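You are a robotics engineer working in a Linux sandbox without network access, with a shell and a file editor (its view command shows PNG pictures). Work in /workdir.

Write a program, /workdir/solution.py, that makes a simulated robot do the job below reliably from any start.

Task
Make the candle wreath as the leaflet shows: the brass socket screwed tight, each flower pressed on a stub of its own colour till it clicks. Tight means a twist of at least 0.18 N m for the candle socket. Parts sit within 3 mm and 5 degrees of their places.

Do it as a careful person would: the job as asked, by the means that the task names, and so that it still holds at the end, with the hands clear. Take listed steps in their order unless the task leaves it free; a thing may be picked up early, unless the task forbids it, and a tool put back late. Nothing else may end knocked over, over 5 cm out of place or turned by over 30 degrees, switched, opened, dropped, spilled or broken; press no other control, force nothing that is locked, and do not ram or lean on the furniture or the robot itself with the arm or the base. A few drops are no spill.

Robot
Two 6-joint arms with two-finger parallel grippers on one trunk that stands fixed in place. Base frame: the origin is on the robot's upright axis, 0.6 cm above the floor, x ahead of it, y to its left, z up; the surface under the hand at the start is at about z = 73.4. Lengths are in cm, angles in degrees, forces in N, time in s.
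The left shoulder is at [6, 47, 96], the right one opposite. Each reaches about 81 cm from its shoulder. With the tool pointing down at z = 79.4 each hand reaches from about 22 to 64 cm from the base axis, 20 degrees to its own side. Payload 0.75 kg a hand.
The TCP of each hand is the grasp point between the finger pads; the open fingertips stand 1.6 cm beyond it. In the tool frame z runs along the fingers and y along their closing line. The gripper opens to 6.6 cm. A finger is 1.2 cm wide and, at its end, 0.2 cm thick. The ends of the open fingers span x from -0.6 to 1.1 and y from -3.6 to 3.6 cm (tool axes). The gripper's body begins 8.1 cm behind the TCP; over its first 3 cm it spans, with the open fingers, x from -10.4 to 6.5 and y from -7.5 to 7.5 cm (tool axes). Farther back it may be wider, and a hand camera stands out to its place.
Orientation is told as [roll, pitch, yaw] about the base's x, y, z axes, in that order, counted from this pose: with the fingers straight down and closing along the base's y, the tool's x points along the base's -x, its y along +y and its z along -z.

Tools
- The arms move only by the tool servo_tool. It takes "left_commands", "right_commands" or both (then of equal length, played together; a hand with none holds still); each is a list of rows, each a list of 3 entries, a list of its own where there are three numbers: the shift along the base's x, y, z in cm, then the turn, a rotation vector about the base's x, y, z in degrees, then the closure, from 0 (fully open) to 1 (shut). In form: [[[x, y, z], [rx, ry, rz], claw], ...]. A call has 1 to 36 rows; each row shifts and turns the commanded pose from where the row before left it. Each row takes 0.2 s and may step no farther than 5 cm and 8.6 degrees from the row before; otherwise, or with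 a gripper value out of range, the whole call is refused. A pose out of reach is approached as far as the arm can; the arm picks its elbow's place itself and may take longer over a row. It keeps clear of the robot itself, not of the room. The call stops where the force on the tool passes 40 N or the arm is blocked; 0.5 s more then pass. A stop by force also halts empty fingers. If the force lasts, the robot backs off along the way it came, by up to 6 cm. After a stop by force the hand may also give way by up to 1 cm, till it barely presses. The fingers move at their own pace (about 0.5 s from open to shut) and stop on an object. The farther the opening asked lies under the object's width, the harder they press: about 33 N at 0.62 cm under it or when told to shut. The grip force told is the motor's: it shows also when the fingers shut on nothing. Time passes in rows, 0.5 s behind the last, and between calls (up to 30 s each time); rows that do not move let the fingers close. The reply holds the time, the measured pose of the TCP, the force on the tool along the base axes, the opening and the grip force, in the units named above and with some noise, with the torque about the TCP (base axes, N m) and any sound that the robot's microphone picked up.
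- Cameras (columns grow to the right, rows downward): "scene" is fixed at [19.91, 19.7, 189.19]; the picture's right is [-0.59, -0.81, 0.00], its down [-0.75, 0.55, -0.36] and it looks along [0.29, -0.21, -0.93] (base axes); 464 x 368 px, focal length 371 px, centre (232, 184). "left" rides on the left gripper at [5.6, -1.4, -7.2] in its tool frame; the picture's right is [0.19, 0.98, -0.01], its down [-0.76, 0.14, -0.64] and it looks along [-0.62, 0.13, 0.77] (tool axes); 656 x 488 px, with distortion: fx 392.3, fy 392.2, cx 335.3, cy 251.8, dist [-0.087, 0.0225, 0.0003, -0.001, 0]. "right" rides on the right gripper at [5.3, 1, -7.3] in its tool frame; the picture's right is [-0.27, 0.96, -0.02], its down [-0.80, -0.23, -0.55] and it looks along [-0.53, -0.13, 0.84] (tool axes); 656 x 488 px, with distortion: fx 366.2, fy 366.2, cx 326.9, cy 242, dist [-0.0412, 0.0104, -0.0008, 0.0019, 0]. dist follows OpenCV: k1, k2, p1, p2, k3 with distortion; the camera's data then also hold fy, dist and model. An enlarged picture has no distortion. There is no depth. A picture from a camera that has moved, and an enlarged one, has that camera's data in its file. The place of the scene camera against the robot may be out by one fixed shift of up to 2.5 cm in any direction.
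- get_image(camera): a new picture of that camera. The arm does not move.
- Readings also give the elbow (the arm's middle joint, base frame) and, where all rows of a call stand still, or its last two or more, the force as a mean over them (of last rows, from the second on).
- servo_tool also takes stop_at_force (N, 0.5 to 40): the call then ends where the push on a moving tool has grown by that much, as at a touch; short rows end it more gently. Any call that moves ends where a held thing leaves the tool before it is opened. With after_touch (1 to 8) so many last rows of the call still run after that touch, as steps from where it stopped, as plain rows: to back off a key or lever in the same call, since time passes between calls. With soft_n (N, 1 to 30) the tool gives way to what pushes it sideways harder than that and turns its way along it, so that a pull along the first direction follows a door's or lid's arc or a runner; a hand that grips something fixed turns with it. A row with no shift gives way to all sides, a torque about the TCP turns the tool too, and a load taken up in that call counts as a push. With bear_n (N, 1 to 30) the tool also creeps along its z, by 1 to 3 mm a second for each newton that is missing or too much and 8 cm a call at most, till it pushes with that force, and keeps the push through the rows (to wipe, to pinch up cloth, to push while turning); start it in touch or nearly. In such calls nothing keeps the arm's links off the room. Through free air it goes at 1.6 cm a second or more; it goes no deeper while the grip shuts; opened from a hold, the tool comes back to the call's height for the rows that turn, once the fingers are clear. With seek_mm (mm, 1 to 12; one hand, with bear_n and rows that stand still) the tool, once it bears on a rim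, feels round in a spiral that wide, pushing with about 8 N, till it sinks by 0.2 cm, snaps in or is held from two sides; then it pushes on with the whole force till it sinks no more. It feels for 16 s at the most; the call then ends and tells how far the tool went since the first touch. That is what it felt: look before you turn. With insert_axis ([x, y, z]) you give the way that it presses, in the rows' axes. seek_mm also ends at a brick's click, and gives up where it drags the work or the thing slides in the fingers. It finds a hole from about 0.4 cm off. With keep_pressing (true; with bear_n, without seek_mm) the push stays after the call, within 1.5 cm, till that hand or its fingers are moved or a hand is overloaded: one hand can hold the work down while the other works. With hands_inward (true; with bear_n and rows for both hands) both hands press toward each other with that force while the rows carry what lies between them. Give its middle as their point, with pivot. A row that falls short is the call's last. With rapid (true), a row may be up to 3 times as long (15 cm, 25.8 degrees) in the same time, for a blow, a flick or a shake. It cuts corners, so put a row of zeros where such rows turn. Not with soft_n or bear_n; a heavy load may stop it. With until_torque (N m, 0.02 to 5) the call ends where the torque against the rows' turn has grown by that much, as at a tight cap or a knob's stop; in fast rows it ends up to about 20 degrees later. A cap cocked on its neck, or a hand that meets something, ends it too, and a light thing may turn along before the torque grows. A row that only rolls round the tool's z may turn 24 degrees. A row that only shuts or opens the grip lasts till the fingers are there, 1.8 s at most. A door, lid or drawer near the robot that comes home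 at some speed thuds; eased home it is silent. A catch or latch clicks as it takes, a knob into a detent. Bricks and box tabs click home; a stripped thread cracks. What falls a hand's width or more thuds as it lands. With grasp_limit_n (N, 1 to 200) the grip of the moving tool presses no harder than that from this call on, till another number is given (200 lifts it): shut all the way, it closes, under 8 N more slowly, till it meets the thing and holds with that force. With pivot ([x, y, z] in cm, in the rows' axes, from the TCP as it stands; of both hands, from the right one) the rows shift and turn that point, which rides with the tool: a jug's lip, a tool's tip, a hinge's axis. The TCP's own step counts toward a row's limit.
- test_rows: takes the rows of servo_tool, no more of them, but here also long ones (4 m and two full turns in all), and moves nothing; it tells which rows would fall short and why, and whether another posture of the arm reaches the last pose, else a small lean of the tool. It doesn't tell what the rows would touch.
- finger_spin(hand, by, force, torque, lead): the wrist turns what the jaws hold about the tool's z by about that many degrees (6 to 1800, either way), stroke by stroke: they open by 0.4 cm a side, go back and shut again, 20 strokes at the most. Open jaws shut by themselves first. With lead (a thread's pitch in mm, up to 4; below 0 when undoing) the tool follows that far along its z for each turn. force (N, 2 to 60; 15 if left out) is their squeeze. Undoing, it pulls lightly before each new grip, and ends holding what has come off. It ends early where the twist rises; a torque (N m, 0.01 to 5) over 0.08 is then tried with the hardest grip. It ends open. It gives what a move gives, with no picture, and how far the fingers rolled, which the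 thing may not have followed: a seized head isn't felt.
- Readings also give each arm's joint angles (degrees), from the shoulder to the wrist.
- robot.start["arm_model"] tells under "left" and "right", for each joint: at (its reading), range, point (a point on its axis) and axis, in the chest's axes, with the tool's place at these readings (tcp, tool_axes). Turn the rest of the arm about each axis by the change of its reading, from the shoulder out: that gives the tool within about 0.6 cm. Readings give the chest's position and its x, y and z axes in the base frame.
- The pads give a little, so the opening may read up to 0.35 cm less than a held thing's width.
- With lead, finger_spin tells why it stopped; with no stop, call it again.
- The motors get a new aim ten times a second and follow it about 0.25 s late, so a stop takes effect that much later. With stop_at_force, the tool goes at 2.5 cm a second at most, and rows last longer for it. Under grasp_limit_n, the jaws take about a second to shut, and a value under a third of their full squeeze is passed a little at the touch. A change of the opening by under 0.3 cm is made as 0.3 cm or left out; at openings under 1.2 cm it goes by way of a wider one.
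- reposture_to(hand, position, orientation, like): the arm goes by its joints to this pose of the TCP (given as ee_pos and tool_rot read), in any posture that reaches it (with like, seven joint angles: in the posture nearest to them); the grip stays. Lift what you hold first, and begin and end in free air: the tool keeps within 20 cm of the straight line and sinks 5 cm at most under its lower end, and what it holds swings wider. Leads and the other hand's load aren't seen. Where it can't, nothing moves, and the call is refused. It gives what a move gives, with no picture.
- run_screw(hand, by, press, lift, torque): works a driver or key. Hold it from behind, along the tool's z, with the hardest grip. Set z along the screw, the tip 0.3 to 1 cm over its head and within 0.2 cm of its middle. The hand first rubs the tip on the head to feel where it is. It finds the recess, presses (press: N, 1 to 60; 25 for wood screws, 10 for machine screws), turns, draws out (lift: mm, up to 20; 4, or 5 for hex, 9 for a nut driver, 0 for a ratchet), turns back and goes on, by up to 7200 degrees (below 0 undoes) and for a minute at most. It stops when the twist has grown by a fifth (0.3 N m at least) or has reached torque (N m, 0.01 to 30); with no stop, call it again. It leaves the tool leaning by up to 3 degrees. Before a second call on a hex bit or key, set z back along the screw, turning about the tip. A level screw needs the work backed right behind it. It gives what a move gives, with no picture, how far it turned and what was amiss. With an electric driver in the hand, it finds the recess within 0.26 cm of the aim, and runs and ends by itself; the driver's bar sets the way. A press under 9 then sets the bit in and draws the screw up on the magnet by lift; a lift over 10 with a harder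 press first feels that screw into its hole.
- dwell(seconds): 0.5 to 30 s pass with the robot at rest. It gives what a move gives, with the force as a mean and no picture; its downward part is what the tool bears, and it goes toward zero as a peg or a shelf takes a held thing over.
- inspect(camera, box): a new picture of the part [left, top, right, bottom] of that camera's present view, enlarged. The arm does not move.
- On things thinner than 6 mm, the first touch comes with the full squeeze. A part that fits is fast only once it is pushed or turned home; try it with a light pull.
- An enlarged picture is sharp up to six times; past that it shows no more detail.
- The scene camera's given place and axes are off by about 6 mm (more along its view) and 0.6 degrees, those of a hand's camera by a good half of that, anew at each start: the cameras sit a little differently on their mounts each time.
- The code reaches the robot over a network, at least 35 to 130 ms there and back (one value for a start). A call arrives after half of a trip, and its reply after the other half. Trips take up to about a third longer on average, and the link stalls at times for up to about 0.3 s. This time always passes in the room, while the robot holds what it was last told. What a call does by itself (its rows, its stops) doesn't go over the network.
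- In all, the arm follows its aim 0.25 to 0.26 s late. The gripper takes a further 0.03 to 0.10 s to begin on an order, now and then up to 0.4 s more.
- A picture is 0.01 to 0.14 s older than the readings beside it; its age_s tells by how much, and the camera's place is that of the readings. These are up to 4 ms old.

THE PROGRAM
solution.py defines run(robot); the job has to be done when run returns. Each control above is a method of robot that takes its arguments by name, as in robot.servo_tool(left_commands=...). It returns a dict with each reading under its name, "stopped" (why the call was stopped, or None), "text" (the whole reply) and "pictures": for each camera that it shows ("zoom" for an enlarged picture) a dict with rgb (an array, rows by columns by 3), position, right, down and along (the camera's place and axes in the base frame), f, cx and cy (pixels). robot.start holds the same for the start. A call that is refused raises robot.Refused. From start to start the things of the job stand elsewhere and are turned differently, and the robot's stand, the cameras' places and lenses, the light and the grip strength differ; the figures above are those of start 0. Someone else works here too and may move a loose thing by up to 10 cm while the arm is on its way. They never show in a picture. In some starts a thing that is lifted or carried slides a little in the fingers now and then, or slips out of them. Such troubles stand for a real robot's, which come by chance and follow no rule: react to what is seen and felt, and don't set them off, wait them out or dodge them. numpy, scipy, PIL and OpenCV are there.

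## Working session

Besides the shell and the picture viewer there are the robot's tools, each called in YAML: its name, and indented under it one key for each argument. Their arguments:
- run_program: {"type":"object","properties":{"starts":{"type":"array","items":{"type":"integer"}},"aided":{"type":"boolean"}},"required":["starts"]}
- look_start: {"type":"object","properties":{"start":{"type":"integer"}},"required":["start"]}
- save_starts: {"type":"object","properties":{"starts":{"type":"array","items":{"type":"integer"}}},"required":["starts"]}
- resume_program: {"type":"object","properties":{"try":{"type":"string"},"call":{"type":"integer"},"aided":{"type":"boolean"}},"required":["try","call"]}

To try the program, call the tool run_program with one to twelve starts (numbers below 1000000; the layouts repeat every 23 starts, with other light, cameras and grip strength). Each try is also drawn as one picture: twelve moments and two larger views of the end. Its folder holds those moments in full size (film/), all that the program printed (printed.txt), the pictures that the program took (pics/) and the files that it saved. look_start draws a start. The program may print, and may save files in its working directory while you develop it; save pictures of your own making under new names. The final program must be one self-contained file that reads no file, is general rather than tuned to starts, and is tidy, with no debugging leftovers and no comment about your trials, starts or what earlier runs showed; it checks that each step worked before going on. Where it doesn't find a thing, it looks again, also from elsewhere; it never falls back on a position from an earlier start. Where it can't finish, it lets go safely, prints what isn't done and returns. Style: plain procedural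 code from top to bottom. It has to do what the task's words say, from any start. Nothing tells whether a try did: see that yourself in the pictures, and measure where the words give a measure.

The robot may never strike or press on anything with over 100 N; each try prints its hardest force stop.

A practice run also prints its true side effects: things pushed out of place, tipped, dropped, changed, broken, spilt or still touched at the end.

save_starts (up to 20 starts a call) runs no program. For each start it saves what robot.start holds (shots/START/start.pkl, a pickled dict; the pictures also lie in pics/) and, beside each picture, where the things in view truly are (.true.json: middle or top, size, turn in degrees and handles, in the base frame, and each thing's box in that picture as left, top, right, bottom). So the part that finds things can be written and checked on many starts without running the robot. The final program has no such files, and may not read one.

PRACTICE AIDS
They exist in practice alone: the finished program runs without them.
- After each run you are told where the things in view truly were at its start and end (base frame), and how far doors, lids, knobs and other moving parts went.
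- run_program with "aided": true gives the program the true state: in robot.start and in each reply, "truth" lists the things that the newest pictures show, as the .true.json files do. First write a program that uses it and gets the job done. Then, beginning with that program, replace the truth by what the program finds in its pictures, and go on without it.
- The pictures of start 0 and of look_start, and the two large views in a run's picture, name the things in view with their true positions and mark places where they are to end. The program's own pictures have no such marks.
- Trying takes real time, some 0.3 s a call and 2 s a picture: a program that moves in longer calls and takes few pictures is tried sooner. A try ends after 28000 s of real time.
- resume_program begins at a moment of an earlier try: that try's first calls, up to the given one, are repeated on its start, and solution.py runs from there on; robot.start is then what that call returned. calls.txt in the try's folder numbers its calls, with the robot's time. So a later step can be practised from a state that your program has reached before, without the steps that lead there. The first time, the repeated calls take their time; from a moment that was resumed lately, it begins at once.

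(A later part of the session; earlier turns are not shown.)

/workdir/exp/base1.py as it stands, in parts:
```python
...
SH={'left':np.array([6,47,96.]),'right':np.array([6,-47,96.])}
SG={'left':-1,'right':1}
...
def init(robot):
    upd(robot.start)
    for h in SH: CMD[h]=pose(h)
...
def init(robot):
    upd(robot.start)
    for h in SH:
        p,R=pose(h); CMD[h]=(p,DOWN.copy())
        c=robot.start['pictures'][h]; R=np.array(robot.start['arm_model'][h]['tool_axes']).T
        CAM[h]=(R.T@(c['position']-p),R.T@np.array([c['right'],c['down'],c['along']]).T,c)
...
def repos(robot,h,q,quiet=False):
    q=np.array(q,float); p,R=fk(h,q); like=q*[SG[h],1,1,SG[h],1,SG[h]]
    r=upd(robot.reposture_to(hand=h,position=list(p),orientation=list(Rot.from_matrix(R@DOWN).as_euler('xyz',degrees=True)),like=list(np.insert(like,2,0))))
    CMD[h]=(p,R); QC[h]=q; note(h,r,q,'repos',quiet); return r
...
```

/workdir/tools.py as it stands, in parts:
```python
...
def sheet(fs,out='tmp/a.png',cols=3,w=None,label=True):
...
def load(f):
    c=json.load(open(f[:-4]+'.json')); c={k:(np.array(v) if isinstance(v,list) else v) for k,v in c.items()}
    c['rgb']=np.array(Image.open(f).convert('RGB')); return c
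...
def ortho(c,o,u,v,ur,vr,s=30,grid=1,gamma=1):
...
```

run_program:
  starts: [1]

```text
start 1: the program crashed; ended at 70 s after 36 calls; force stops 2, the hardest at 40 N; side effects: wreath base is still touched; picture: runs/008_start1/film.png
truly, at the start (base frame, cm): leafy arc middle [77.5, 39.7, 76.8], turned 103.0 degrees; leafy arc middle [74.2, 22.3, 76.8], turned -48.0 degrees; leafy arc middle [69.0, -11.7, 76.8], turned -46.0 degrees; leafy arc middle [70.7, -34.2, 76.8], turned 9.0 degrees; brass drip ring middle [36.4, 25.5, 75.3], turned -32.0 degrees; battery candle middle [44.9, 0.9, 78.6], turned -93.0 degrees; clear chimney middle [47.2, -33.5, 80.9], turned 58.0 degrees; purple bow middle [60.1, 50.3, 76.4], turned -80.0 degrees; pink silk flower middle [51.8, 44.1, 77.3], turned 20.0 degrees; yellow silk flower middle [59.5, 26.9, 77.3], turned 175.0 degrees; pink silk flower middle [47.7, 22.4, 76.2], turned 173.0 degrees; yellow silk flower middle [48.2, -8.7, 77.3], turned -46.0 degrees; pink silk flower middle [52.9, -21.0, 77.3], turned 162.0 degrees; yellow silk flower middle [57.5, -38.7, 76.2], turned 171.0 degrees; pink silk flower middle [72.8, 52.2, 76.2], turned -10.0 degrees; yellow silk flower middle [44.9, -28.1, 77.3], turned 56.0 degrees
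truly, at the end (base frame, cm): leafy arc middle [77.5, 39.7, 76.8], turned 103.0 degrees; leafy arc middle [74.2, 22.3, 76.8], turned -48.0 degrees; leafy arc middle [69.1, -12.7, 76.8], turned -33.0 degrees; leafy arc middle [70.7, -34.2, 76.8], turned 9.0 degrees; brass drip ring middle [36.4, 25.5, 75.3], turned -32.0 degrees; battery candle middle [44.9, 0.9, 78.6], turned -93.0 degrees; clear chimney middle [47.2, -33.5, 80.9], turned 58.0 degrees; purple bow middle [60.1, 50.3, 76.4], turned -80.0 degrees; pink silk flower middle [51.8, 44.1, 77.3], turned 20.0 degrees; yellow silk flower middle [59.5, 26.9, 77.3], turned 175.0 degrees; pink silk flower middle [47.7, 22.4, 76.2], turned 173.0 degrees; yellow silk flower middle [48.3, -8.7, 77.3], turned -46.0 degrees; pink silk flower middle [52.9, -21.0, 77.3], turned 162.0 degrees; yellow silk flower middle [57.5, -38.7, 76.2], turned 171.0 degrees; pink silk flower middle [72.8, 52.2, 76.2], turned -10.0 degrees; yellow silk flower middle [44.9, -28.1, 77.3], turned 56.0 degrees
6 [53.99, 22.12, 77.64] [0.0, -9.6, -24.9] e [ 0.1  1.1 -0.2 -0.  -0.5 -0.1] F [7.5, -3.3, -3.5] [-0.02, -0.15, -0.06] w 0.0 []
push l 46.6 [54.37, 21.23, 78.59] [-0.1, -10.3, -24.9] e [ 0.3 -0.5  0.7 -0.1 -0.6  0.2] F [-6.8, 4.5, 0.8] [-0.1, -0.09, 0.0] w 0.0 []
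push l 48.8 [54.86, 20.19, 78.74] [-0.2, -10.5, -24.8] e [ 0.2 -0.4  0.5 -0.2 -0.5  0.2] F [-8.5, 4.5, 2.1] [-0.11, -0.14, -0.02] w 0.0 []
push l 51.0 [55.23, 19.1, 78.69] [-0.2, -10.5, -24.8] e [ 0.1 -0.4  0.5 -0.2 -0.6  0.1] F [-8.3, 5.1, 1.6] [-0.13, -0.11, 0.04] w 0.0 []
push l 53.2 [55.61, 18.14, 78.75] [-0.2, -10.4, -24.8] e [ 0.2 -0.5  0.6 -0.2 -0.5  0.2] F [-10.0, 6.7, 1.3] [-0.11, -0.1, 0.04] w 0.0 []
push l 55.6 [56.06, 17.51, 78.56] [0.0, -10.0, -24.6] e [ 0.4 -0.3  0.7 -0.  -0.2  0.2] F [-12.2, 7.9, 2.8] [-0.08, -0.03, 0.03] w 0.0 []
push l 58.0 [56.69, 16.95, 78.54] [0.1, -10.0, -24.2] e [ 0.9 -0.5  0.9  0.1 -0.4  0.1] F [-12.7, 9.3, 2.8] [-0.06, -0.09, 0.02] w 0.0 []
push l 60.5 [57.17, 16.04, 78.54] [0.1, -10.0, -24.2] e [ 0.9 -0.5  1.   0.1 -0.5  0.2] F [-12.0, 8.7, 2.1] [-0.06, -0.06, 0.01] w 0.0 []
push l 63.3 [57.63, 15.03, 78.51] [0.2, -10.0, -24.1] e [ 1.  -0.4  0.9  0.1 -0.4  0.2] F [-13.2, 10.4, 2.5] [-0.08, -0.06, 0.01] w 0.0 []
push l 66.3 [58.08, 13.98, 78.52] [0.2, -10.0, -24.2] e [ 1.  -0.4  0.7  0.1 -0.4  0.1] F [-13.4, 9.8, 1.4] [-0.07, -0.04, 0.0] w 0.0 []
push l 69.7 [58.51, 13.02, 78.47] [0.2, -10.0, -24.2] e [ 1.  -0.3  0.8  0.2 -0.4  0.1] F [-14.1, 11.7, 2.3] [-0.05, -0.1, -0.04] w 0.0 []
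Traceback (most recent call last):
  File "solution.py", line 80, in run
    try: go(robot,h)
         ~~^^^^^^^^^
  File "solution.py", line 98, in go
    jmove(robot,h,ik(h,np.array([54,22,78.5]),R),v=1); jmove(robot,h,ik(h,np.array([54,22,93]),R),claw=0)
    ~~~~~^^^^^^^^^^^^^^^^^^^^^^^^^^^^^^^^^^^^^^^^^^^^
  File "solution.py", line 74, in jmove
    r=upd(robot.servo_tool(**{h+'_commands':rows+[[[0,0,0],[0,0,0],CLAW[h]]]*rest},**kw))
          ~~~~~~~~~~~~~~~~^^^^^^^^^^^^^^^^^^^^^^^^^^^^^^^^^^^^^^^^^^^^^^^^^^^^^^^^^^^^^^
Refused: the rows must be a list of 1 to 36 entries
```

```bash
cd /workdir && d=$(ls -d runs/* | tail -1); head -26 $d/printed.txt; python3 tools.py 4 400 $(ls $d/pics/*.png | tail -n +4)
```

```text
repos l 1.5 [53.63, 22.41, 91.1] [0.1, -8.3, -24.9] e [0.2 0.6 0.5 0.1 0.7 0. ] F [-7.8, 3.9, 0.5] [0.09, 0.12, -0.02] w 6.59 []
0.8347220420837402
repos l 2.3 [53.92, 22.26, 91.05] [0.1, -9.4, -24.9] e [0.2 0.4 0.1 0.1 0.2 0.1] F [0.9, 0.2, 1.6] [0.13, 0.08, -0.01] w 6.59 []
0.47263622283935547
 l 3.7 [53.91, 22.18, 81.62] [0.0, -9.5, -25.0] e [ 0.2  0.5 -0.1 -0.1  0.2  0.2] F [0.4, -1.2, 3.3] [0.14, 0.12, -0.03] w 0.0 []
[-0.07  0.27 -0.49] [ 0.2  0.5  0.1  0.2 -0.1  0.3]
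[-0.06  0.32 -0.52] [ 0.2  0.6 -0.2  0.2  0.2  0.2]
[ 0.06  0.24 -0.39] [ 0.1  0.6 -0.2  0.4  0.1  0.3]
[-0.06  0.25 -0.38] [ 0.2  0.4  0.1  0.  -0.1  0.1]
[-0.16  0.15 -0.45] [ 0.1  0.4  0.3 -0.2 -0.1  0.3]
[-0.11  0.22 -0.41] [ 0.2  0.4  0.1 -0.2  0.   0.3]
[-0.07  0.27 -0.36] [ 0.1  0.3  0.2  0.3 -0.1 -0. ]
[-0.12  0.16 -0.45] [ 0.1  0.4  0.1  0.  -0.2 -0. ]
[-0.02  0.26 -0.38] [ 0.1  0.4  0.   0.4 -0.1 -0.2]
[ 0.02  0.24 -0.39] [ 0.1  0.4 -0.   0.4 -0.1 -0.1]
press l 26.0 [53.72, 22.13, 78.47] [0.3, -9.3, -25.0] e [-0.1  0.5  0.2  0.4  0.1 -0.3] F [0.1, -0.3, 1.8] [0.14, 0.09, -0.03] w 0.0 []
press l 27.8 [53.76, 22.09, 77.59] [0.2, -9.4, -25.1] e [-0.1  0.5  0.   0.2  0.3 -0.1] F [-1.0, 0.9, 4.2] [0.14, 0.14, -0.05] w 0.0 []
press l 29.6 [53.96, 21.98, 77.6] [0.2, -10.0, -25.1] e [-0.1 -0.6 -0.1  0.2  0.7 -0.1] F [-5.5, 3.2, 16.1] [0.23, 0.34, 0.03] w 0.0 []
press l 31.3 [54.22, 21.84, 77.58] [0.1, -10.8, -25.1] e [-0.1 -1.6 -0.1  0.2  0.9 -0. ] F [-12.2, 7.0, 26.4] [0.31, 0.48, 0.01] w 0.0 []
press l 32.8 [54.53, 21.9, 77.68] [0.1, -11.5, -25.0] e [ 0.1 -2.8 -0.1  0.2  1.5  0. ] F [-1.7, 1.8, -0.5] [-0.06, -0.15, 0.0] w 0.0 ['stopped in row 5 (left hand): the force on the tool passed its limit at 40 N (the readings are from after the stop); the commanded pose is now the measured one']
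press l 36.4 [55.05, 21.62, 77.58] [0.1, -13.1, -24.9] e [ 0.1 -3.7 -0.1  0.4  0.8 -0.2] F [-17.7, 10.5, 35.1] [0.37, 0.56, -0.04] w 0.0 []
press l 37.2 [55.08, 21.61, 77.68] [0.1, -13.1, -24.9] e [ 0.1 -5.  -0.   0.4  2.  -0.2] F [-3.7, 2.1, 0.7] [-0.11, -0.12, -0.01] w 0.0 ['stopped in row 2 (left hand): the force on the tool passed its limit at 40 N (the readings are from after the stop); the commanded pose is now the measured one']
press l 40.2 [55.16, 21.55, 77.65] [0.0, -13.3, -25.0] e [ 0.1 -2.5 -0.4  0.2 -0.4 -0.1] F [-3.7, 2.4, 20.6] [0.24, 0.34, -0.05] w 0.0 []
press l 42.6 [54.62, 21.77, 77.66] [-0.1, -11.8, -24.8] e [ 0.1 -0.3 -0.5  0.1 -0.9 -0.1] F [5.3, -2.2, 4.5] [0.01, -0.15, -0.02] w 0.0 []
press l 44.6 [53.99, 22.12, 77.64] [0.0, -9.6, -24.9] e [ 0.1  1.1 -0.2 -0.  -0.5 -0.1] F [7.5, -3.3, -3.5] [-0.02, -0.15, -0.06] w 0.0 []
push l 46.6 [54.37, 21.23, 78.59] [-0.1, -10.3, -24.9] e [ 0.3 -0.5  0.7 -0.1 -0.6  0.2] F [-6.8, 4.5, 0.8] [-0.1, -0.09, 0.0] w 0.0 []
```

View /workdir/tmp/a.png

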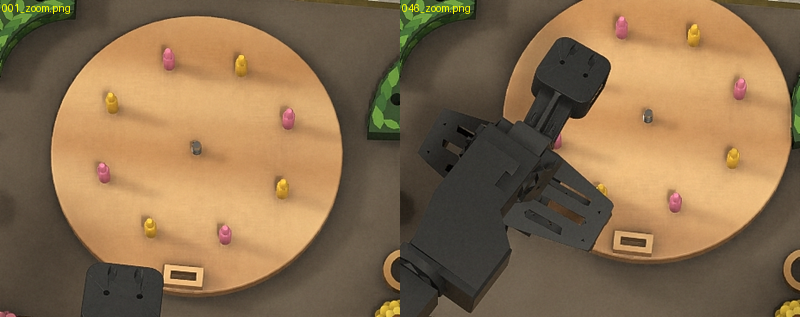

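```bash
cd /workdir
cat exp/base1.py > solution.py; cat >> solution.py <<'EOF'
def run(robot):
    init(robot)
    for h in SH: repos(robot,h,[85*SG[h],-25,115,0,90,0],quiet=True)
    c=dict(robot.start['pictures']['scene']); im=np.zeros((368*4,464*4,3),np.uint8)
    for i in range(4):
        for j in range(4):
            z=robot.inspect(camera='scene',box=[116*j,92*i,116*j+116,92*i+92])['pictures']['zoom']
            im[368*i:368*i+368,464*j:464*j+464]=z['rgb']
    c.update(rgb=im,f=c['f']*4,cx=c['cx']*4,cy=c['cy']*4)
    pickle.dump(c,open('mosaic.pkl','wb'))
EOF
```

```text
(no output)
```

run_program:
  starts: [0,1,2,3,4,5,6,7,8,9,10,11]

```text
start 0: the program ran to its end; ended at 5 s after 18 calls; force stops 0; side effects: none; picture: runs/009_start0/film.png
truly, at the start (base frame, cm): leafy arc middle [68.5, 41.7, 75.2], turned 121.0 degrees; leafy arc middle [62.1, 20.5, 75.6], turned -134.0 degrees; leafy arc middle [67.9, -24.6, 75.6], turned -17.0 degrees; leafy arc middle [73.6, -40.1, 74.5], turned 86.0 degrees; brass drip ring middle [42.0, 24.7, 75.1], turned 8.0 degrees; battery candle middle [36.6, -6.1, 77.3], turned 55.0 degrees; clear chimney middle [48.9, -27.4, 79.5], turned 79.0 degrees; purple bow middle [47.0, 31.5, 76.8], turned -97.0 degrees; pink silk flower middle [37.4, 10.6, 75.0], turned -128.0 degrees; yellow silk flower middle [38.9, -34.2, 75.0], turned -61.0 degrees; pink silk flower middle [57.4, -39.6, 76.0], turned 176.0 degrees; yellow silk flower middle [39.1, -17.7, 75.0], turned 48.0 degrees; pink silk flower middle [48.3, -36.0, 76.0], turned -27.0 degrees; yellow silk flower middle [39.6, 40.6, 76.0], turned 147.0 degrees; pink silk flower middle [50.9, 46.3, 75.0], turned 167.0 degrees; yellow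 silk flower middle [56.4, 23.8, 76.0], turned -147.0 degrees
truly, at the end (base frame, cm): leafy arc middle [68.5, 41.7, 75.2], turned 121.0 degrees; leafy arc middle [62.1, 20.5, 75.6], turned -134.0 degrees; leafy arc middle [67.9, -24.6, 75.6], turned -17.0 degrees; leafy arc middle [73.6, -40.1, 74.5], turned 86.0 degrees; brass drip ring middle [42.0, 24.7, 75.1], turned 8.0 degrees; battery candle middle [36.6, -6.1, 77.3], turned 55.0 degrees; clear chimney middle [48.9, -27.4, 79.5], turned 79.0 degrees; purple bow middle [47.0, 31.5, 76.8], turned -97.0 degrees; pink silk flower middle [37.4, 10.6, 75.0], turned -128.0 degrees; yellow silk flower middle [38.9, -34.2, 75.0], turned -61.0 degrees; pink silk flower middle [57.4, -39.6, 76.0], turned 176.0 degrees; yellow silk flower middle [39.1, -17.7, 75.0], turned 48.0 degrees; pink silk flower middle [48.3, -36.0, 76.0], turned -27.0 degrees; yellow silk flower middle [39.6, 40.6, 76.0], turned 147.0 degrees; pink silk flower middle [50.9, 46.3, 75.0], turned 167.0 degrees; yellow silk flower middle [56.4, 23.8, 76.0], turned -147.0 degrees

start 1: the program ran to its end; ended at 5 s after 18 calls; force stops 0; side effects: none; picture: runs/009_start1/film.png
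truly, at the start (base frame, cm): leafy arc middle [77.5, 39.7, 76.8], turned 103.0 degrees; leafy arc middle [74.2, 22.3, 76.8], turned -48.0 degrees; leafy arc middle [69.0, -11.7, 76.8], turned -46.0 degrees; leafy arc middle [70.7, -34.2, 76.8], turned 9.0 degrees; brass drip ring middle [36.4, 25.5, 75.3], turned -32.0 degrees; battery candle middle [44.9, 0.9, 78.6], turned -93.0 degrees; clear chimney middle [47.2, -33.5, 80.9], turned 58.0 degrees; purple bow middle [60.1, 50.3, 76.4], turned -80.0 degrees; pink silk flower middle [51.8, 44.1, 77.3], turned 20.0 degrees; yellow silk flower middle [59.5, 26.9, 77.3], turned 175.0 degrees; pink silk flower middle [47.7, 22.4, 76.2], turned 173.0 degrees; yellow silk flower middle [48.2, -8.7, 77.3], turned -46.0 degrees; pink silk flower middle [52.9, -21.0, 77.3], turned 162.0 degrees; yellow silk flower middle [57.5, -38.7, 76.2], turned 171.0 degrees; pink silk flower middle [72.8, 52.2, 76.2], turned -10.0 degrees; yellow silk flower middle [44.9, -28.1, 77.3], turned 56.0 degrees
truly, at the end (base frame, cm): leafy arc middle [77.5, 39.7, 76.8], turned 103.0 degrees; leafy arc middle [74.2, 22.3, 76.8], turned -48.0 degrees; leafy arc middle [69.0, -11.7, 76.8], turned -46.0 degrees; leafy arc middle [70.7, -34.2, 76.8], turned 9.0 degrees; brass drip ring middle [36.4, 25.5, 75.3], turned -32.0 degrees; battery candle middle [44.9, 0.9, 78.6], turned -93.0 degrees; clear chimney middle [47.2, -33.5, 80.9], turned 58.0 degrees; purple bow middle [60.1, 50.3, 76.4], turned -80.0 degrees; pink silk flower middle [51.8, 44.1, 77.3], turned 20.0 degrees; yellow silk flower middle [59.5, 26.9, 77.3], turned 175.0 degrees; pink silk flower middle [47.7, 22.4, 76.2], turned 173.0 degrees; yellow silk flower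 middle [48.2, -8.7, 77.3], turned -46.0 degrees; pink silk flower middle [52.9, -21.0, 77.3], turned 162.0 degrees; yellow silk flower middle [57.5, -38.7, 76.2], turned 171.0 degrees; pink silk flower middle [72.8, 52.2, 76.2], turned -10.0 degrees; yellow silk flower middle [44.9, -28.1, 77.3], turned 56.0 degrees

start 2: the program ran to its end; ended at 7 s after 18 calls; force stops 0; side effects: none; picture: runs/009_start2/film.png
truly, at the start (base frame, cm): leafy arc middle [38.8, 28.4, 76.0], turned 88.0 degrees; leafy arc middle [72.9, 17.8, 76.1], turned 45.0 degrees; leafy arc middle [58.1, -34.0, 76.6], turned 70.0 degrees; leafy arc middle [62.8, -51.3, 76.6], turned 132.0 degrees; brass drip ring middle [48.8, 14.8, 76.1], turned -172.0 degrees; battery candle middle [32.3, -25.9, 78.3], turned -147.0 degrees; clear chimney middle [35.9, -43.1, 80.6], turned 120.0 degrees; purple bow middle [51.8, 28.9, 76.1], turned 125.0 degrees; pink silk flower middle [39.0, -36.0, 77.1], turned -42.0 degrees; yellow silk flower middle [61.0, 8.7, 77.1], turned 73.0 degrees; pink silk flower middle [36.8, -1.1, 76.0], turned -76.0 degrees; yellow silk flower middle [35.2, -18.6, 76.0], turned -143.0 degrees; pink silk flower middle [63.2, 28.3, 77.1], turned 153.0 degrees; yellow silk flower middle [32.9, -55.1, 76.0], turned 155.0 degrees; pink silk flower middle [62.9, 20.3, 77.1], turned -128.0 degrees; yellow silk flower middle [45.0, -53.2, 77.1], turned 172.0 degrees
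truly, at the end (base frame, cm): leafy arc middle [38.8, 28.4, 76.0], turned 88.0 degrees; leafy arc middle [72.9, 17.8, 76.1], turned 45.0 degrees; leafy arc middle [58.1, -34.0, 76.6], turned 70.0 degrees; leafy arc middle [62.8, -51.3, 76.6], turned 132.0 degrees; brass drip ring middle [48.8, 14.8, 76.1], turned -172.0 degrees; battery candle middle [32.3, -25.9, 78.3], turned -147.0 degrees; clear chimney middle [35.9, -43.1, 80.6], turned 120.0 degrees; purple bow middle [51.8, 28.9, 76.1], turned 125.0 degrees; pink silk flower middle [39.0, -36.0, 77.1], turned -42.0 degrees; yellow silk flower middle [61.0, 8.7, 77.1], turned 73.0 degrees; pink silk flower middle [36.8, -1.1, 76.0], turned -76.0 degrees; yellow silk flower middle [35.2, -18.6, 76.0], turned -143.0 degrees; pink silk flower middle [63.2, 28.3, 77.1], turned 153.0 degrees; yellow silk flower middle [32.9, -55.1, 76.0], turned 155.0 degrees; pink silk flower middle [62.9, 20.3, 77.1], turned -128.0 degrees; yellow silk flower middle [45.0, -53.2, 77.1], turned 172.0 degrees

start 3: the program ran to its end; ended at 4 s after 18 calls; force stops 0; side effects: none; picture: runs/009_start3/film.png
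truly, at the start (base frame, cm): leafy arc middle [54.5, 46.4, 76.6], turned 52.0 degrees; leafy arc middle [49.4, 30.8, 76.6], turned -17.0 degrees; leafy arc middle [66.7, -16.3, 76.6], turned 102.0 degrees; leafy arc middle [65.7, -29.5, 76.6], turned 14.0 degrees; brass drip ring middle [34.8, 17.5, 75.1], turned 119.0 degrees; battery candle middle [46.5, -27.5, 79.5], turned -157.0 degrees; clear chimney middle [36.1, -30.4, 79.7], turned 150.0 degrees; purple bow middle [60.2, 25.9, 76.2], turned 72.0 degrees; pink silk flower middle [67.0, 44.1, 77.1], turned -91.0 degrees; yellow silk flower middle [39.1, -1.9, 76.0], turned 29.0 degrees; pink silk flower middle [45.7, -37.8, 77.1], turned -60.0 degrees; yellow silk flower middle [38.1, -13.6, 76.0], turned 176.0 degrees; pink silk flower middle [39.5, 41.3, 76.0], turned -56.0 degrees; yellow silk flower middle [47.0, 45.1, 77.1], turned 126.0 degrees; pink silk flower middle [77.3, 40.5, 76.0], turned 176.0 degrees; yellow silk flower middle [54.2, -24.6, 77.1], turned 64.0 degrees
truly, at the end (base frame, cm): leafy arc middle [54.5, 46.4, 76.6], turned 52.0 degrees; leafy arc middle [49.4, 30.8, 76.6], turned -17.0 degrees; leafy arc middle [66.7, -16.3, 76.6], turned 102.0 degrees; leafy arc middle [65.7, -29.5, 76.6], turned 14.0 degrees; brass drip ring middle [34.8, 17.5, 75.1], turned 119.0 degrees; battery candle middle [46.5, -27.5, 79.5], turned -157.0 degrees; clear chimney middle [36.1, -30.4, 79.7], turned 150.0 degrees; purple bow middle [60.2, 25.9, 76.2], turned 72.0 degrees; pink silk flower middle [67.0, 44.1, 77.1], turned -91.0 degrees; yellow silk flower middle [39.1, -1.9, 76.0], turned 29.0 degrees; pink silk flower middle [45.7, -37.8, 77.1], turned -60.0 degrees; yellow silk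 flower middle [38.1, -13.6, 76.0], turned 176.0 degrees; pink silk flower middle [39.5, 41.3, 76.0], turned -56.0 degrees; yellow silk flower middle [47.0, 45.1, 77.1], turned 126.0 degrees; pink silk flower middle [77.3, 40.5, 76.0], turned 176.0 degrees; yellow silk flower middle [54.2, -24.6, 77.1], turned 64.0 degrees

start 4: the program ran to its end; ended at 6 s after 18 calls; force stops 0; side effects: none; picture: runs/009_start4/film.png
truly, at the start (base frame, cm): leafy arc middle [47.9, 34.1, 75.9], turned 180.0 degrees; leafy arc middle [61.9, 8.6, 77.0], turned -124.0 degrees; leafy arc middle [60.9, -29.9, 77.0], turned -91.0 degrees; leafy arc middle [66.8, -43.9, 77.0], turned 141.0 degrees; brass drip ring middle [45.8, 14.6, 76.5], turned -29.0 degrees; battery candle middle [36.4, -42.0, 78.6], turned 36.0 degrees; clear chimney middle [45.2, -44.4, 80.9], turned 90.0 degrees; purple bow middle [61.0, 34.3, 77.1], turned -79.0 degrees; pink silk flower middle [41.7, -31.9, 77.4], turned 80.0 degrees; yellow silk flower middle [36.5, -4.7, 76.4], turned -54.0 degrees; pink silk flower middle [38.8, 25.8, 76.4], turned 0.0 degrees; yellow silk flower middle [50.8, -32.1, 77.4], turned 115.0 degrees; pink silk flower middle [71.4, 30.2, 76.4], turned -136.0 degrees; yellow silk flower middle [49.2, -55.5, 76.4], turned 63.0 degrees; pink silk flower middle [69.7, 19.0, 76.4], turned -22.0 degrees; yellow silk flower middle [49.6, 8.6, 77.4], turned -30.0 degrees
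truly, at the end (base frame, cm): leafy arc middle [47.9, 34.1, 75.9], turned 180.0 degrees; leafy arc middle [61.9, 8.6, 77.0], turned -124.0 degrees; leafy arc middle [60.9, -29.9, 77.0], turned -91.0 degrees; leafy arc middle [66.8, -43.9, 77.0], turned 141.0 degrees; brass drip ring middle [45.8, 14.6, 76.5], turned -29.0 degrees; battery candle middle [36.4, -42.0, 78.6], turned 36.0 degrees; clear chimney middle [45.2, -44.4, 80.9], turned 90.0 degrees; purple bow middle [61.0, 34.3, 77.1], turned -79.0 degrees; pink silk flower middle [41.7, -31.9, 77.4], turned 80.0 degrees; yellow silk flower middle [36.5, -4.7, 76.4], turned -54.0 degrees; pink silk flower middle [38.8, 25.8, 76.4], turned 0.0 degrees; yellow silk flower middle [50.8, -32.1, 77.4], turned 115.0 degrees; pink silk flower middle [71.4, 30.2, 76.4], turned -136.0 degrees; yellow silk flower middle [49.2, -55.5, 76.4], turned 63.0 degrees; pink silk flower middle [69.7, 19.0, 76.4], turned -22.0 degrees; yellow silk flower middle [49.6, 8.6, 77.4], turned -30.0 degrees

start 5: the program ran to its end; ended at 5 s after 18 calls; force stops 0; side effects: none; picture: runs/009_start5/film.png
truly, at the start (base frame, cm): leafy arc middle [64.3, 41.0, 76.9], turned -122.0 degrees; leafy arc middle [64.0, 22.5, 76.9], turned -65.0 degrees; leafy arc middle [63.3, -11.2, 76.9], turned -104.0 degrees; leafy arc middle [71.0, -37.8, 75.9], turned -160.0 degrees; brass drip ring middle [41.5, 25.0, 76.5], turned 63.0 degrees; battery candle middle [39.5, 4.7, 78.6], turned 155.0 degrees; clear chimney middle [41.3, -26.7, 80.8], turned 138.0 degrees; purple bow middle [73.8, 36.8, 77.1], turned 145.0 degrees; pink silk flower middle [50.7, 33.6, 77.4], turned -164.0 degrees; yellow silk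 flower middle [59.3, 30.7, 77.4], turned -23.0 degrees; pink silk flower middle [48.9, 50.6, 76.4], turned -153.0 degrees; yellow silk flower middle [42.1, -37.3, 76.4], turned 4.0 degrees; pink silk flower middle [59.7, 53.0, 76.4], turned 4.0 degrees; yellow silk flower middle [57.6, -38.9, 76.4], turned 26.0 degrees; pink silk flower middle [48.5, -35.4, 77.4], turned -14.0 degrees; yellow silk flower middle [41.9, -11.2, 77.4], turned -156.0 degrees
truly, at the end (base frame, cm): leafy arc middle [64.3, 41.0, 76.9], turned -122.0 degrees; leafy arc middle [64.0, 22.5, 76.9], turned -65.0 degrees; leafy arc middle [63.3, -11.2, 76.9], turned -104.0 degrees; leafy arc middle [71.0, -37.8, 75.9], turned -160.0 degrees; brass drip ring middle [41.5, 25.0, 76.5], turned 63.0 degrees; battery candle middle [39.5, 4.7, 78.6], turned 155.0 degrees; clear chimney middle [41.3, -26.7, 80.8], turned 138.0 degrees; purple bow middle [73.8, 36.8, 77.1], turned 145.0 degrees; pink silk flower middle [50.7, 33.6, 77.4], turned -164.0 degrees; yellow silk flower middle [59.3, 30.7, 77.4], turned -23.0 degrees; pink silk flower middle [48.9, 50.6, 76.4], turned -153.0 degrees; yellow silk flower middle [42.1, -37.3, 76.4], turned 4.0 degrees; pink silk flower middle [59.7, 53.0, 76.4], turned 4.0 degrees; yellow silk flower middle [57.6, -38.9, 76.4], turned 26.0 degrees; pink silk flower middle [48.5, -35.4, 77.4], turned -14.0 degrees; yellow silk flower middle [41.9, -11.2, 77.4], turned -156.0 degrees

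start 6: the program ran to its end; ended at 6 s after 18 calls; force stops 0; side effects: none; picture: runs/009_start6/film.png
truly, at the start (base frame, cm): leafy arc middle [69.4, 41.3, 76.6], turned 104.0 degrees; leafy arc middle [63.3, 19.1, 76.9], turned -104.0 degrees; leafy arc middle [64.4, -17.1, 76.9], turned -136.0 degrees; leafy arc middle [65.9, -42.0, 76.9], turned -164.0 degrees; brass drip ring middle [59.2, 49.4, 75.5], turned 157.0 degrees; battery candle middle [52.3, -48.8, 78.7], turned 131.0 degrees; clear chimney middle [43.2, -40.5, 80.9], turned 12.0 degrees; purple bow middle [58.3, 38.6, 76.5], turned -26.0 degrees; pink silk flower middle [37.7, 30.8, 76.4], turned -117.0 degrees; yellow silk flower middle [42.8, -20.6, 77.4], turned 95.0 degrees; pink silk flower middle [38.9, 23.2, 76.4], turned -142.0 degrees; yellow silk flower middle [36.7, -27.4, 76.4], turned -135.0 degrees; pink silk flower middle [50.4, -17.7, 77.4], turned -124.0 degrees; yellow silk flower middle [47.4, 22.5, 77.4], turned -131.0 degrees; pink silk flower middle [45.1, 47.7, 76.4], turned -102.0 degrees; yellow silk flower middle [53.1, -38.2, 77.4], turned -119.0 degrees
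truly, at the end (base frame, cm): leafy arc middle [69.4, 41.3, 76.6], turned 104.0 degrees; leafy arc middle [63.3, 19.1, 76.9], turned -104.0 degrees; leafy arc middle [64.4, -17.1, 76.9], turned -136.0 degrees; leafy arc middle [65.9, -42.0, 76.9], turned -164.0 degrees; brass drip ring middle [59.2, 49.4, 75.5], turned 157.0 degrees; battery candle middle [52.3, -48.8, 78.7], turned 131.0 degrees; clear chimney middle [43.2, -40.5, 80.9], turned 12.0 degrees; purple bow middle [58.3, 38.6, 76.5], turned -26.0 degrees; pink silk flower middle [37.7, 30.8, 76.4], turned -117.0 degrees; yellow silk flower middle [42.8, -20.6, 77.4], turned 95.0 degrees; pink silk flower middle [38.9, 23.2, 76.4], turned -142.0 degrees; yellow silk flower middle [36.7, -27.4, 76.4], turned -135.0 degrees; pink silk flower middle [50.4, -17.7, 77.4], turned -124.0 degrees; yellow silk flower middle [47.4, 22.5, 77.4], turned -131.0 degrees; pink silk flower middle [45.1, 47.7, 76.4], turned -102.0 degrees; yellow silk flower middle [53.1, -38.2, 77.4], turned -119.0 degrees

start 7: the program ran to its end; ended at 7 s after 18 calls; force stops 0; side effects: none; picture: runs/009_start7/film.png
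truly, at the start (base frame, cm): leafy arc middle [59.4, 27.1, 75.9], turned 85.0 degrees; leafy arc middle [60.4, 12.2, 75.9], turned 81.0 degrees; leafy arc middle [66.4, -23.3, 75.9], turned -52.0 degrees; leafy arc middle [76.5, -39.3, 74.8], turned -61.0 degrees; brass drip ring middle [45.5, 16.3, 75.4], turned -64.0 degrees; battery candle middle [38.6, -8.0, 77.5], turned 128.0 degrees; clear chimney middle [49.3, -41.0, 79.7], turned 124.0 degrees; purple bow middle [68.5, 32.9, 76.0], turned 1.0 degrees; pink silk flower middle [67.9, 24.6, 75.3], turned -72.0 degrees; yellow silk flower middle [53.0, -47.3, 76.3], turned -153.0 degrees; pink silk flower middle [39.7, 40.4, 75.3], turned 128.0 degrees; yellow silk flower middle [39.0, -21.5, 75.3], turned 118.0 degrees; pink silk flower middle [45.1, -47.6, 76.3], turned -168.0 degrees; yellow silk flower middle [39.0, -43.2, 75.3], turned -73.0 degrees; pink silk flower middle [51.0, 38.1, 75.3], turned -21.0 degrees; yellow silk flower middle [49.4, 7.8, 76.3], turned -63.0 degrees
truly, at the end (base frame, cm): leafy arc middle [59.4, 27.1, 75.9], turned 85.0 degrees; leafy arc middle [60.4, 12.2, 75.9], turned 81.0 degrees; leafy arc middle [66.4, -23.3, 75.9], turned -52.0 degrees; leafy arc middle [76.5, -39.3, 74.8], turned -61.0 degrees; brass drip ring middle [45.5, 16.3, 75.4], turned -64.0 degrees; battery candle middle [38.6, -8.0, 77.5], turned 128.0 degrees; clear chimney middle [49.3, -41.0, 79.7], turned 124.0 degrees; purple bow middle [68.5, 32.9, 76.0], turned 1.0 degrees; pink silk flower middle [67.9, 24.6, 75.3], turned -72.0 degrees; yellow silk flower middle [53.0, -47.3, 76.3], turned -153.0 degrees; pink silk flower middle [39.7, 40.4, 75.3], turned 128.0 degrees; yellow silk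 flower middle [39.0, -21.5, 75.3], turned 118.0 degrees; pink silk flower middle [45.1, -47.6, 76.3], turned -168.0 degrees; yellow silk flower middle [39.0, -43.2, 75.3], turned -73.0 degrees; pink silk flower middle [51.0, 38.1, 75.3], turned -21.0 degrees; yellow silk flower middle [49.4, 7.8, 76.3], turned -63.0 degrees

start 8: the program ran to its end; ended at 5 s after 18 calls; force stops 0; side effects: none; picture: runs/009_start8/film.png
truly, at the start (base frame, cm): leafy arc middle [71.5, 47.5, 75.8], turned 144.0 degrees; leafy arc middle [65.4, 24.4, 75.8], turned 120.0 degrees; leafy arc middle [64.8, -13.7, 75.8], turned -139.0 degrees; leafy arc middle [66.6, -34.9, 75.8], turned 135.0 degrees; brass drip ring middle [54.5, 26.5, 75.3], turned -21.0 degrees; battery candle middle [39.0, -23.0, 77.6], turned -142.0 degrees; clear chimney middle [51.1, -19.5, 79.9], turned 14.0 degrees; purple bow middle [75.7, 36.5, 75.9], turned -91.0 degrees; pink silk flower middle [58.4, 47.0, 76.3], turned 155.0 degrees; yellow silk flower middle [39.9, -2.8, 75.2], turned 43.0 degrees; pink silk flower middle [44.9, 30.0, 76.3], turned 152.0 degrees; yellow silk flower middle [50.3, -40.4, 75.2], turned 20.0 degrees; pink silk flower middle [45.6, 41.7, 76.3], turned 14.0 degrees; yellow silk flower middle [62.8, -25.9, 76.3], turned -122.0 degrees; pink silk flower middle [65.5, 38.7, 76.3], turned -172.0 degrees; yellow silk flower middle [57.9, -40.6, 75.2], turned 89.0 degrees
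truly, at the end (base frame, cm): leafy arc middle [71.5, 47.5, 75.8], turned 144.0 degrees; leafy arc middle [65.4, 24.4, 75.8], turned 120.0 degrees; leafy arc middle [64.8, -13.7, 75.8], turned -139.0 degrees; leafy arc middle [66.6, -34.9, 75.8], turned 135.0 degrees; brass drip ring middle [54.5, 26.5, 75.3], turned -21.0 degrees; battery candle middle [39.0, -23.0, 77.6], turned -142.0 degrees; clear chimney middle [51.1, -19.5, 79.9], turned 14.0 degrees; purple bow middle [75.7, 36.5, 75.9], turned -91.0 degrees; pink silk flower middle [58.4, 47.0, 76.3], turned 155.0 degrees; yellow silk flower middle [39.9, -2.8, 75.2], turned 43.0 degrees; pink silk flower middle [44.9, 30.0, 76.3], turned 152.0 degrees; yellow silk flower middle [50.3, -40.4, 75.2], turned 20.0 degrees; pink silk flower middle [45.6, 41.7, 76.3], turned 14.0 degrees; yellow silk flower middle [62.8, -25.9, 76.3], turned -122.0 degrees; pink silk flower middle [65.5, 38.7, 76.3], turned -172.0 degrees; yellow silk flower middle [57.9, -40.6, 75.2], turned 89.0 degrees

start 9: the program ran to its end; ended at 5 s after 18 calls; force stops 0; side effects: none; picture: runs/009_start9/film.png
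truly, at the start (base frame, cm): leafy arc middle [66.8, 30.4, 75.6], turned -133.0 degrees; leafy arc middle [64.2, 6.3, 75.6], turned -94.0 degrees; leafy arc middle [63.4, -31.5, 75.6], turned -60.0 degrees; leafy arc middle [66.6, -48.3, 75.6], turned -95.0 degrees; brass drip ring middle [44.5, 9.2, 75.2], turned 70.0 degrees; battery candle middle [48.0, -46.5, 78.5], turned -76.0 degrees; clear chimney middle [58.4, -53.3, 79.7], turned -68.0 degrees; purple bow middle [57.9, 36.7, 75.8], turned 164.0 degrees; pink silk flower middle [71.6, 20.8, 75.0], turned -99.0 degrees; yellow silk flower middle [34.5, -22.7, 75.0], turned -168.0 degrees; pink silk flower middle [47.7, 19.6, 76.1], turned 39.0 degrees; yellow silk flower middle [38.9, -35.2, 76.1], turned 170.0 degrees; pink silk flower middle [38.9, 19.4, 75.0], turned -120.0 degrees; yellow silk flower middle [36.3, -53.6, 75.0], turned 3.0 degrees; pink silk flower middle [52.4, 27.4, 76.1], turned 97.0 degrees; yellow silk flower middle [51.8, -27.7, 76.1], turned -43.0 degrees
truly, at the end (base frame, cm): leafy arc middle [66.8, 30.4, 75.6], turned -133.0 degrees; leafy arc middle [64.2, 6.3, 75.6], turned -94.0 degrees; leafy arc middle [63.4, -31.5, 75.6], turned -60.0 degrees; leafy arc middle [66.6, -48.3, 75.6], turned -95.0 degrees; brass drip ring middle [44.5, 9.2, 75.2], turned 70.0 degrees; battery candle middle [48.0, -46.5, 78.5], turned -76.0 degrees; clear chimney middle [58.4, -53.3, 79.7], turned -68.0 degrees; purple bow middle [57.9, 36.7, 75.8], turned 164.0 degrees; pink silk flower middle [71.6, 20.8, 75.0], turned -99.0 degrees; yellow silk flower middle [34.5, -22.7, 75.0], turned -168.0 degrees; pink silk flower middle [47.7, 19.6, 76.1], turned 39.0 degrees; yellow silk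 flower middle [38.9, -35.2, 76.1], turned 170.0 degrees; pink silk flower middle [38.9, 19.4, 75.0], turned -120.0 degrees; yellow silk flower middle [36.3, -53.6, 75.0], turned 3.0 degrees; pink silk flower middle [52.4, 27.4, 76.1], turned 97.0 degrees; yellow silk flower middle [51.8, -27.7, 76.1], turned -43.0 degrees

start 10: the program ran to its end; ended at 5 s after 18 calls; force stops 0; side effects: none; picture: runs/009_start10/film.png
truly, at the start (base frame, cm): leafy arc middle [69.0, 51.9, 75.7], turned -171.0 degrees; leafy arc middle [65.1, 28.8, 76.0], turned -70.0 degrees; leafy arc middle [65.5, -10.7, 76.0], turned 123.0 degrees; leafy arc middle [67.7, -33.9, 76.0], turned -127.0 degrees; brass drip ring middle [50.3, 42.9, 75.6], turned -161.0 degrees; battery candle middle [40.8, -11.7, 77.8], turned -93.0 degrees; clear chimney middle [35.4, -22.7, 76.3], turned 91.0 degrees; purple bow middle [38.7, 30.6, 76.2], turned 51.0 degrees; pink silk flower middle [49.2, -25.4, 76.5], turned 153.0 degrees; yellow silk flower middle [57.0, 23.5, 76.5], turned 11.0 degrees; pink silk flower middle [36.9, 43.6, 75.5], turned -119.0 degrees; yellow silk flower middle [51.9, -38.8, 75.5], turned 26.0 degrees; pink silk flower middle [39.4, 22.9, 75.5], turned 54.0 degrees; yellow silk flower middle [42.0, -27.5, 75.5], turned -108.0 degrees; pink silk flower middle [72.3, 40.8, 75.5], turned 151.0 degrees; yellow silk flower middle [57.6, -25.5, 76.5], turned 78.0 degrees
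truly, at the end (base frame, cm): leafy arc middle [69.0, 51.9, 75.7], turned -171.0 degrees; leafy arc middle [65.1, 28.8, 76.0], turned -70.0 degrees; leafy arc middle [65.5, -10.7, 76.0], turned 123.0 degrees; leafy arc middle [67.7, -33.9, 76.0], turned -127.0 degrees; brass drip ring middle [50.3, 42.9, 75.6], turned -161.0 degrees; battery candle middle [40.8, -11.7, 77.8], turned -93.0 degrees; clear chimney middle [35.4, -22.7, 76.3], turned 91.0 degrees; purple bow middle [38.7, 30.6, 76.2], turned 51.0 degrees; pink silk flower middle [49.2, -25.4, 76.5], turned 153.0 degrees; yellow silk flower middle [57.0, 23.5, 76.5], turned 11.0 degrees; pink silk flower middle [36.9, 43.6, 75.5], turned -119.0 degrees; yellow silk flower middle [51.9, -38.8, 75.5], turned 26.0 degrees; pink silk flower middle [39.4, 22.9, 75.5], turned 54.0 degrees; yellow silk flower middle [42.0, -27.5, 75.5], turned -108.0 degrees; pink silk flower middle [72.3, 40.8, 75.5], turned 151.0 degrees; yellow silk flower middle [57.6, -25.5, 76.5], turned 78.0 degrees

start 11: the program ran to its end; ended at 5 s after 18 calls; force stops 0; side effects: none; picture: runs/009_start11/film.png
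truly, at the start (base frame, cm): leafy arc middle [74.5, 37.6, 75.7], turned 102.0 degrees; leafy arc middle [63.2, 23.8, 76.7], turned 42.0 degrees; leafy arc middle [69.1, -11.3, 76.7], turned 109.0 degrees; leafy arc middle [74.0, -31.7, 76.7], turned -124.0 degrees; brass drip ring middle [31.9, 38.4, 75.3], turned -138.0 degrees; battery candle middle [42.3, -10.3, 78.4], turned -165.0 degrees; clear chimney middle [49.0, -19.0, 80.6], turned -111.0 degrees; purple bow middle [56.2, 44.8, 76.3], turned 159.0 degrees; pink silk flower middle [51.7, 50.4, 76.2], turned 95.0 degrees; yellow silk flower middle [40.7, 1.4, 76.2], turned -56.0 degrees; pink silk flower middle [42.9, 44.3, 77.2], turned -124.0 degrees; yellow silk flower middle [51.1, -28.1, 77.2], turned -162.0 degrees; pink silk flower middle [61.3, -11.7, 77.2], turned -61.0 degrees; yellow silk flower middle [42.2, 32.3, 77.2], turned -8.0 degrees; pink silk flower middle [57.8, 53.2, 76.2], turned 180.0 degrees; yellow silk flower middle [58.5, -38.6, 76.2], turned 117.0 degrees
truly, at the end (base frame, cm): leafy arc middle [74.5, 37.6, 75.7], turned 102.0 degrees; leafy arc middle [63.2, 23.8, 76.7], turned 42.0 degrees; leafy arc middle [69.1, -11.3, 76.7], turned 109.0 degrees; leafy arc middle [74.0, -31.7, 76.7], turned -124.0 degrees; brass drip ring middle [31.9, 38.4, 75.3], turned -138.0 degrees; battery candle middle [42.3, -10.3, 78.4], turned -165.0 degrees; clear chimney middle [49.0, -19.0, 80.6], turned -111.0 degrees; purple bow middle [56.2, 44.8, 76.3], turned 159.0 degrees; pink silk flower middle [51.7, 50.4, 76.2], turned 95.0 degrees; yellow silk flower middle [40.7, 1.4, 76.2], turned -56.0 degrees; pink silk flower middle [42.9, 44.3, 77.2], turned -124.0 degrees; yellow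 silk flower middle [51.1, -28.1, 77.2], turned -162.0 degrees; pink silk flower middle [61.3, -11.7, 77.2], turned -61.0 degrees; yellow silk flower middle [42.2, 32.3, 77.2], turned -8.0 degrees; pink silk flower middle [57.8, 53.2, 76.2], turned 180.0 degrees; yellow silk flower middle [58.5, -38.6, 76.2], turned 117.0 degrees
```

```bash
cd /workdir; ls runs
```

```text
002_start1
004_start1
005_start1
006_start1
007_start1
008_start1
009_start0
009_start1
009_start10
009_start11
009_start2
009_start3
009_start4
009_start5
009_start6
009_start7
009_start8
009_start9
```

```bash
cd /workdir; python3 -c "
from tools import *
import pickle
ims=[]
for s in range(12):
    c=pickle.load(open(f'runs/009_start{s}/mosaic.pkl','rb'))
    ims.append(ortho(c,[0,0,75.5],[0,-1,0],[-1,0,0],(-70,80),(-92,-18),s=4.3*2,grid=0))
sheet(ims,cols=3,w=645)
"
```

```text
(no output)
```

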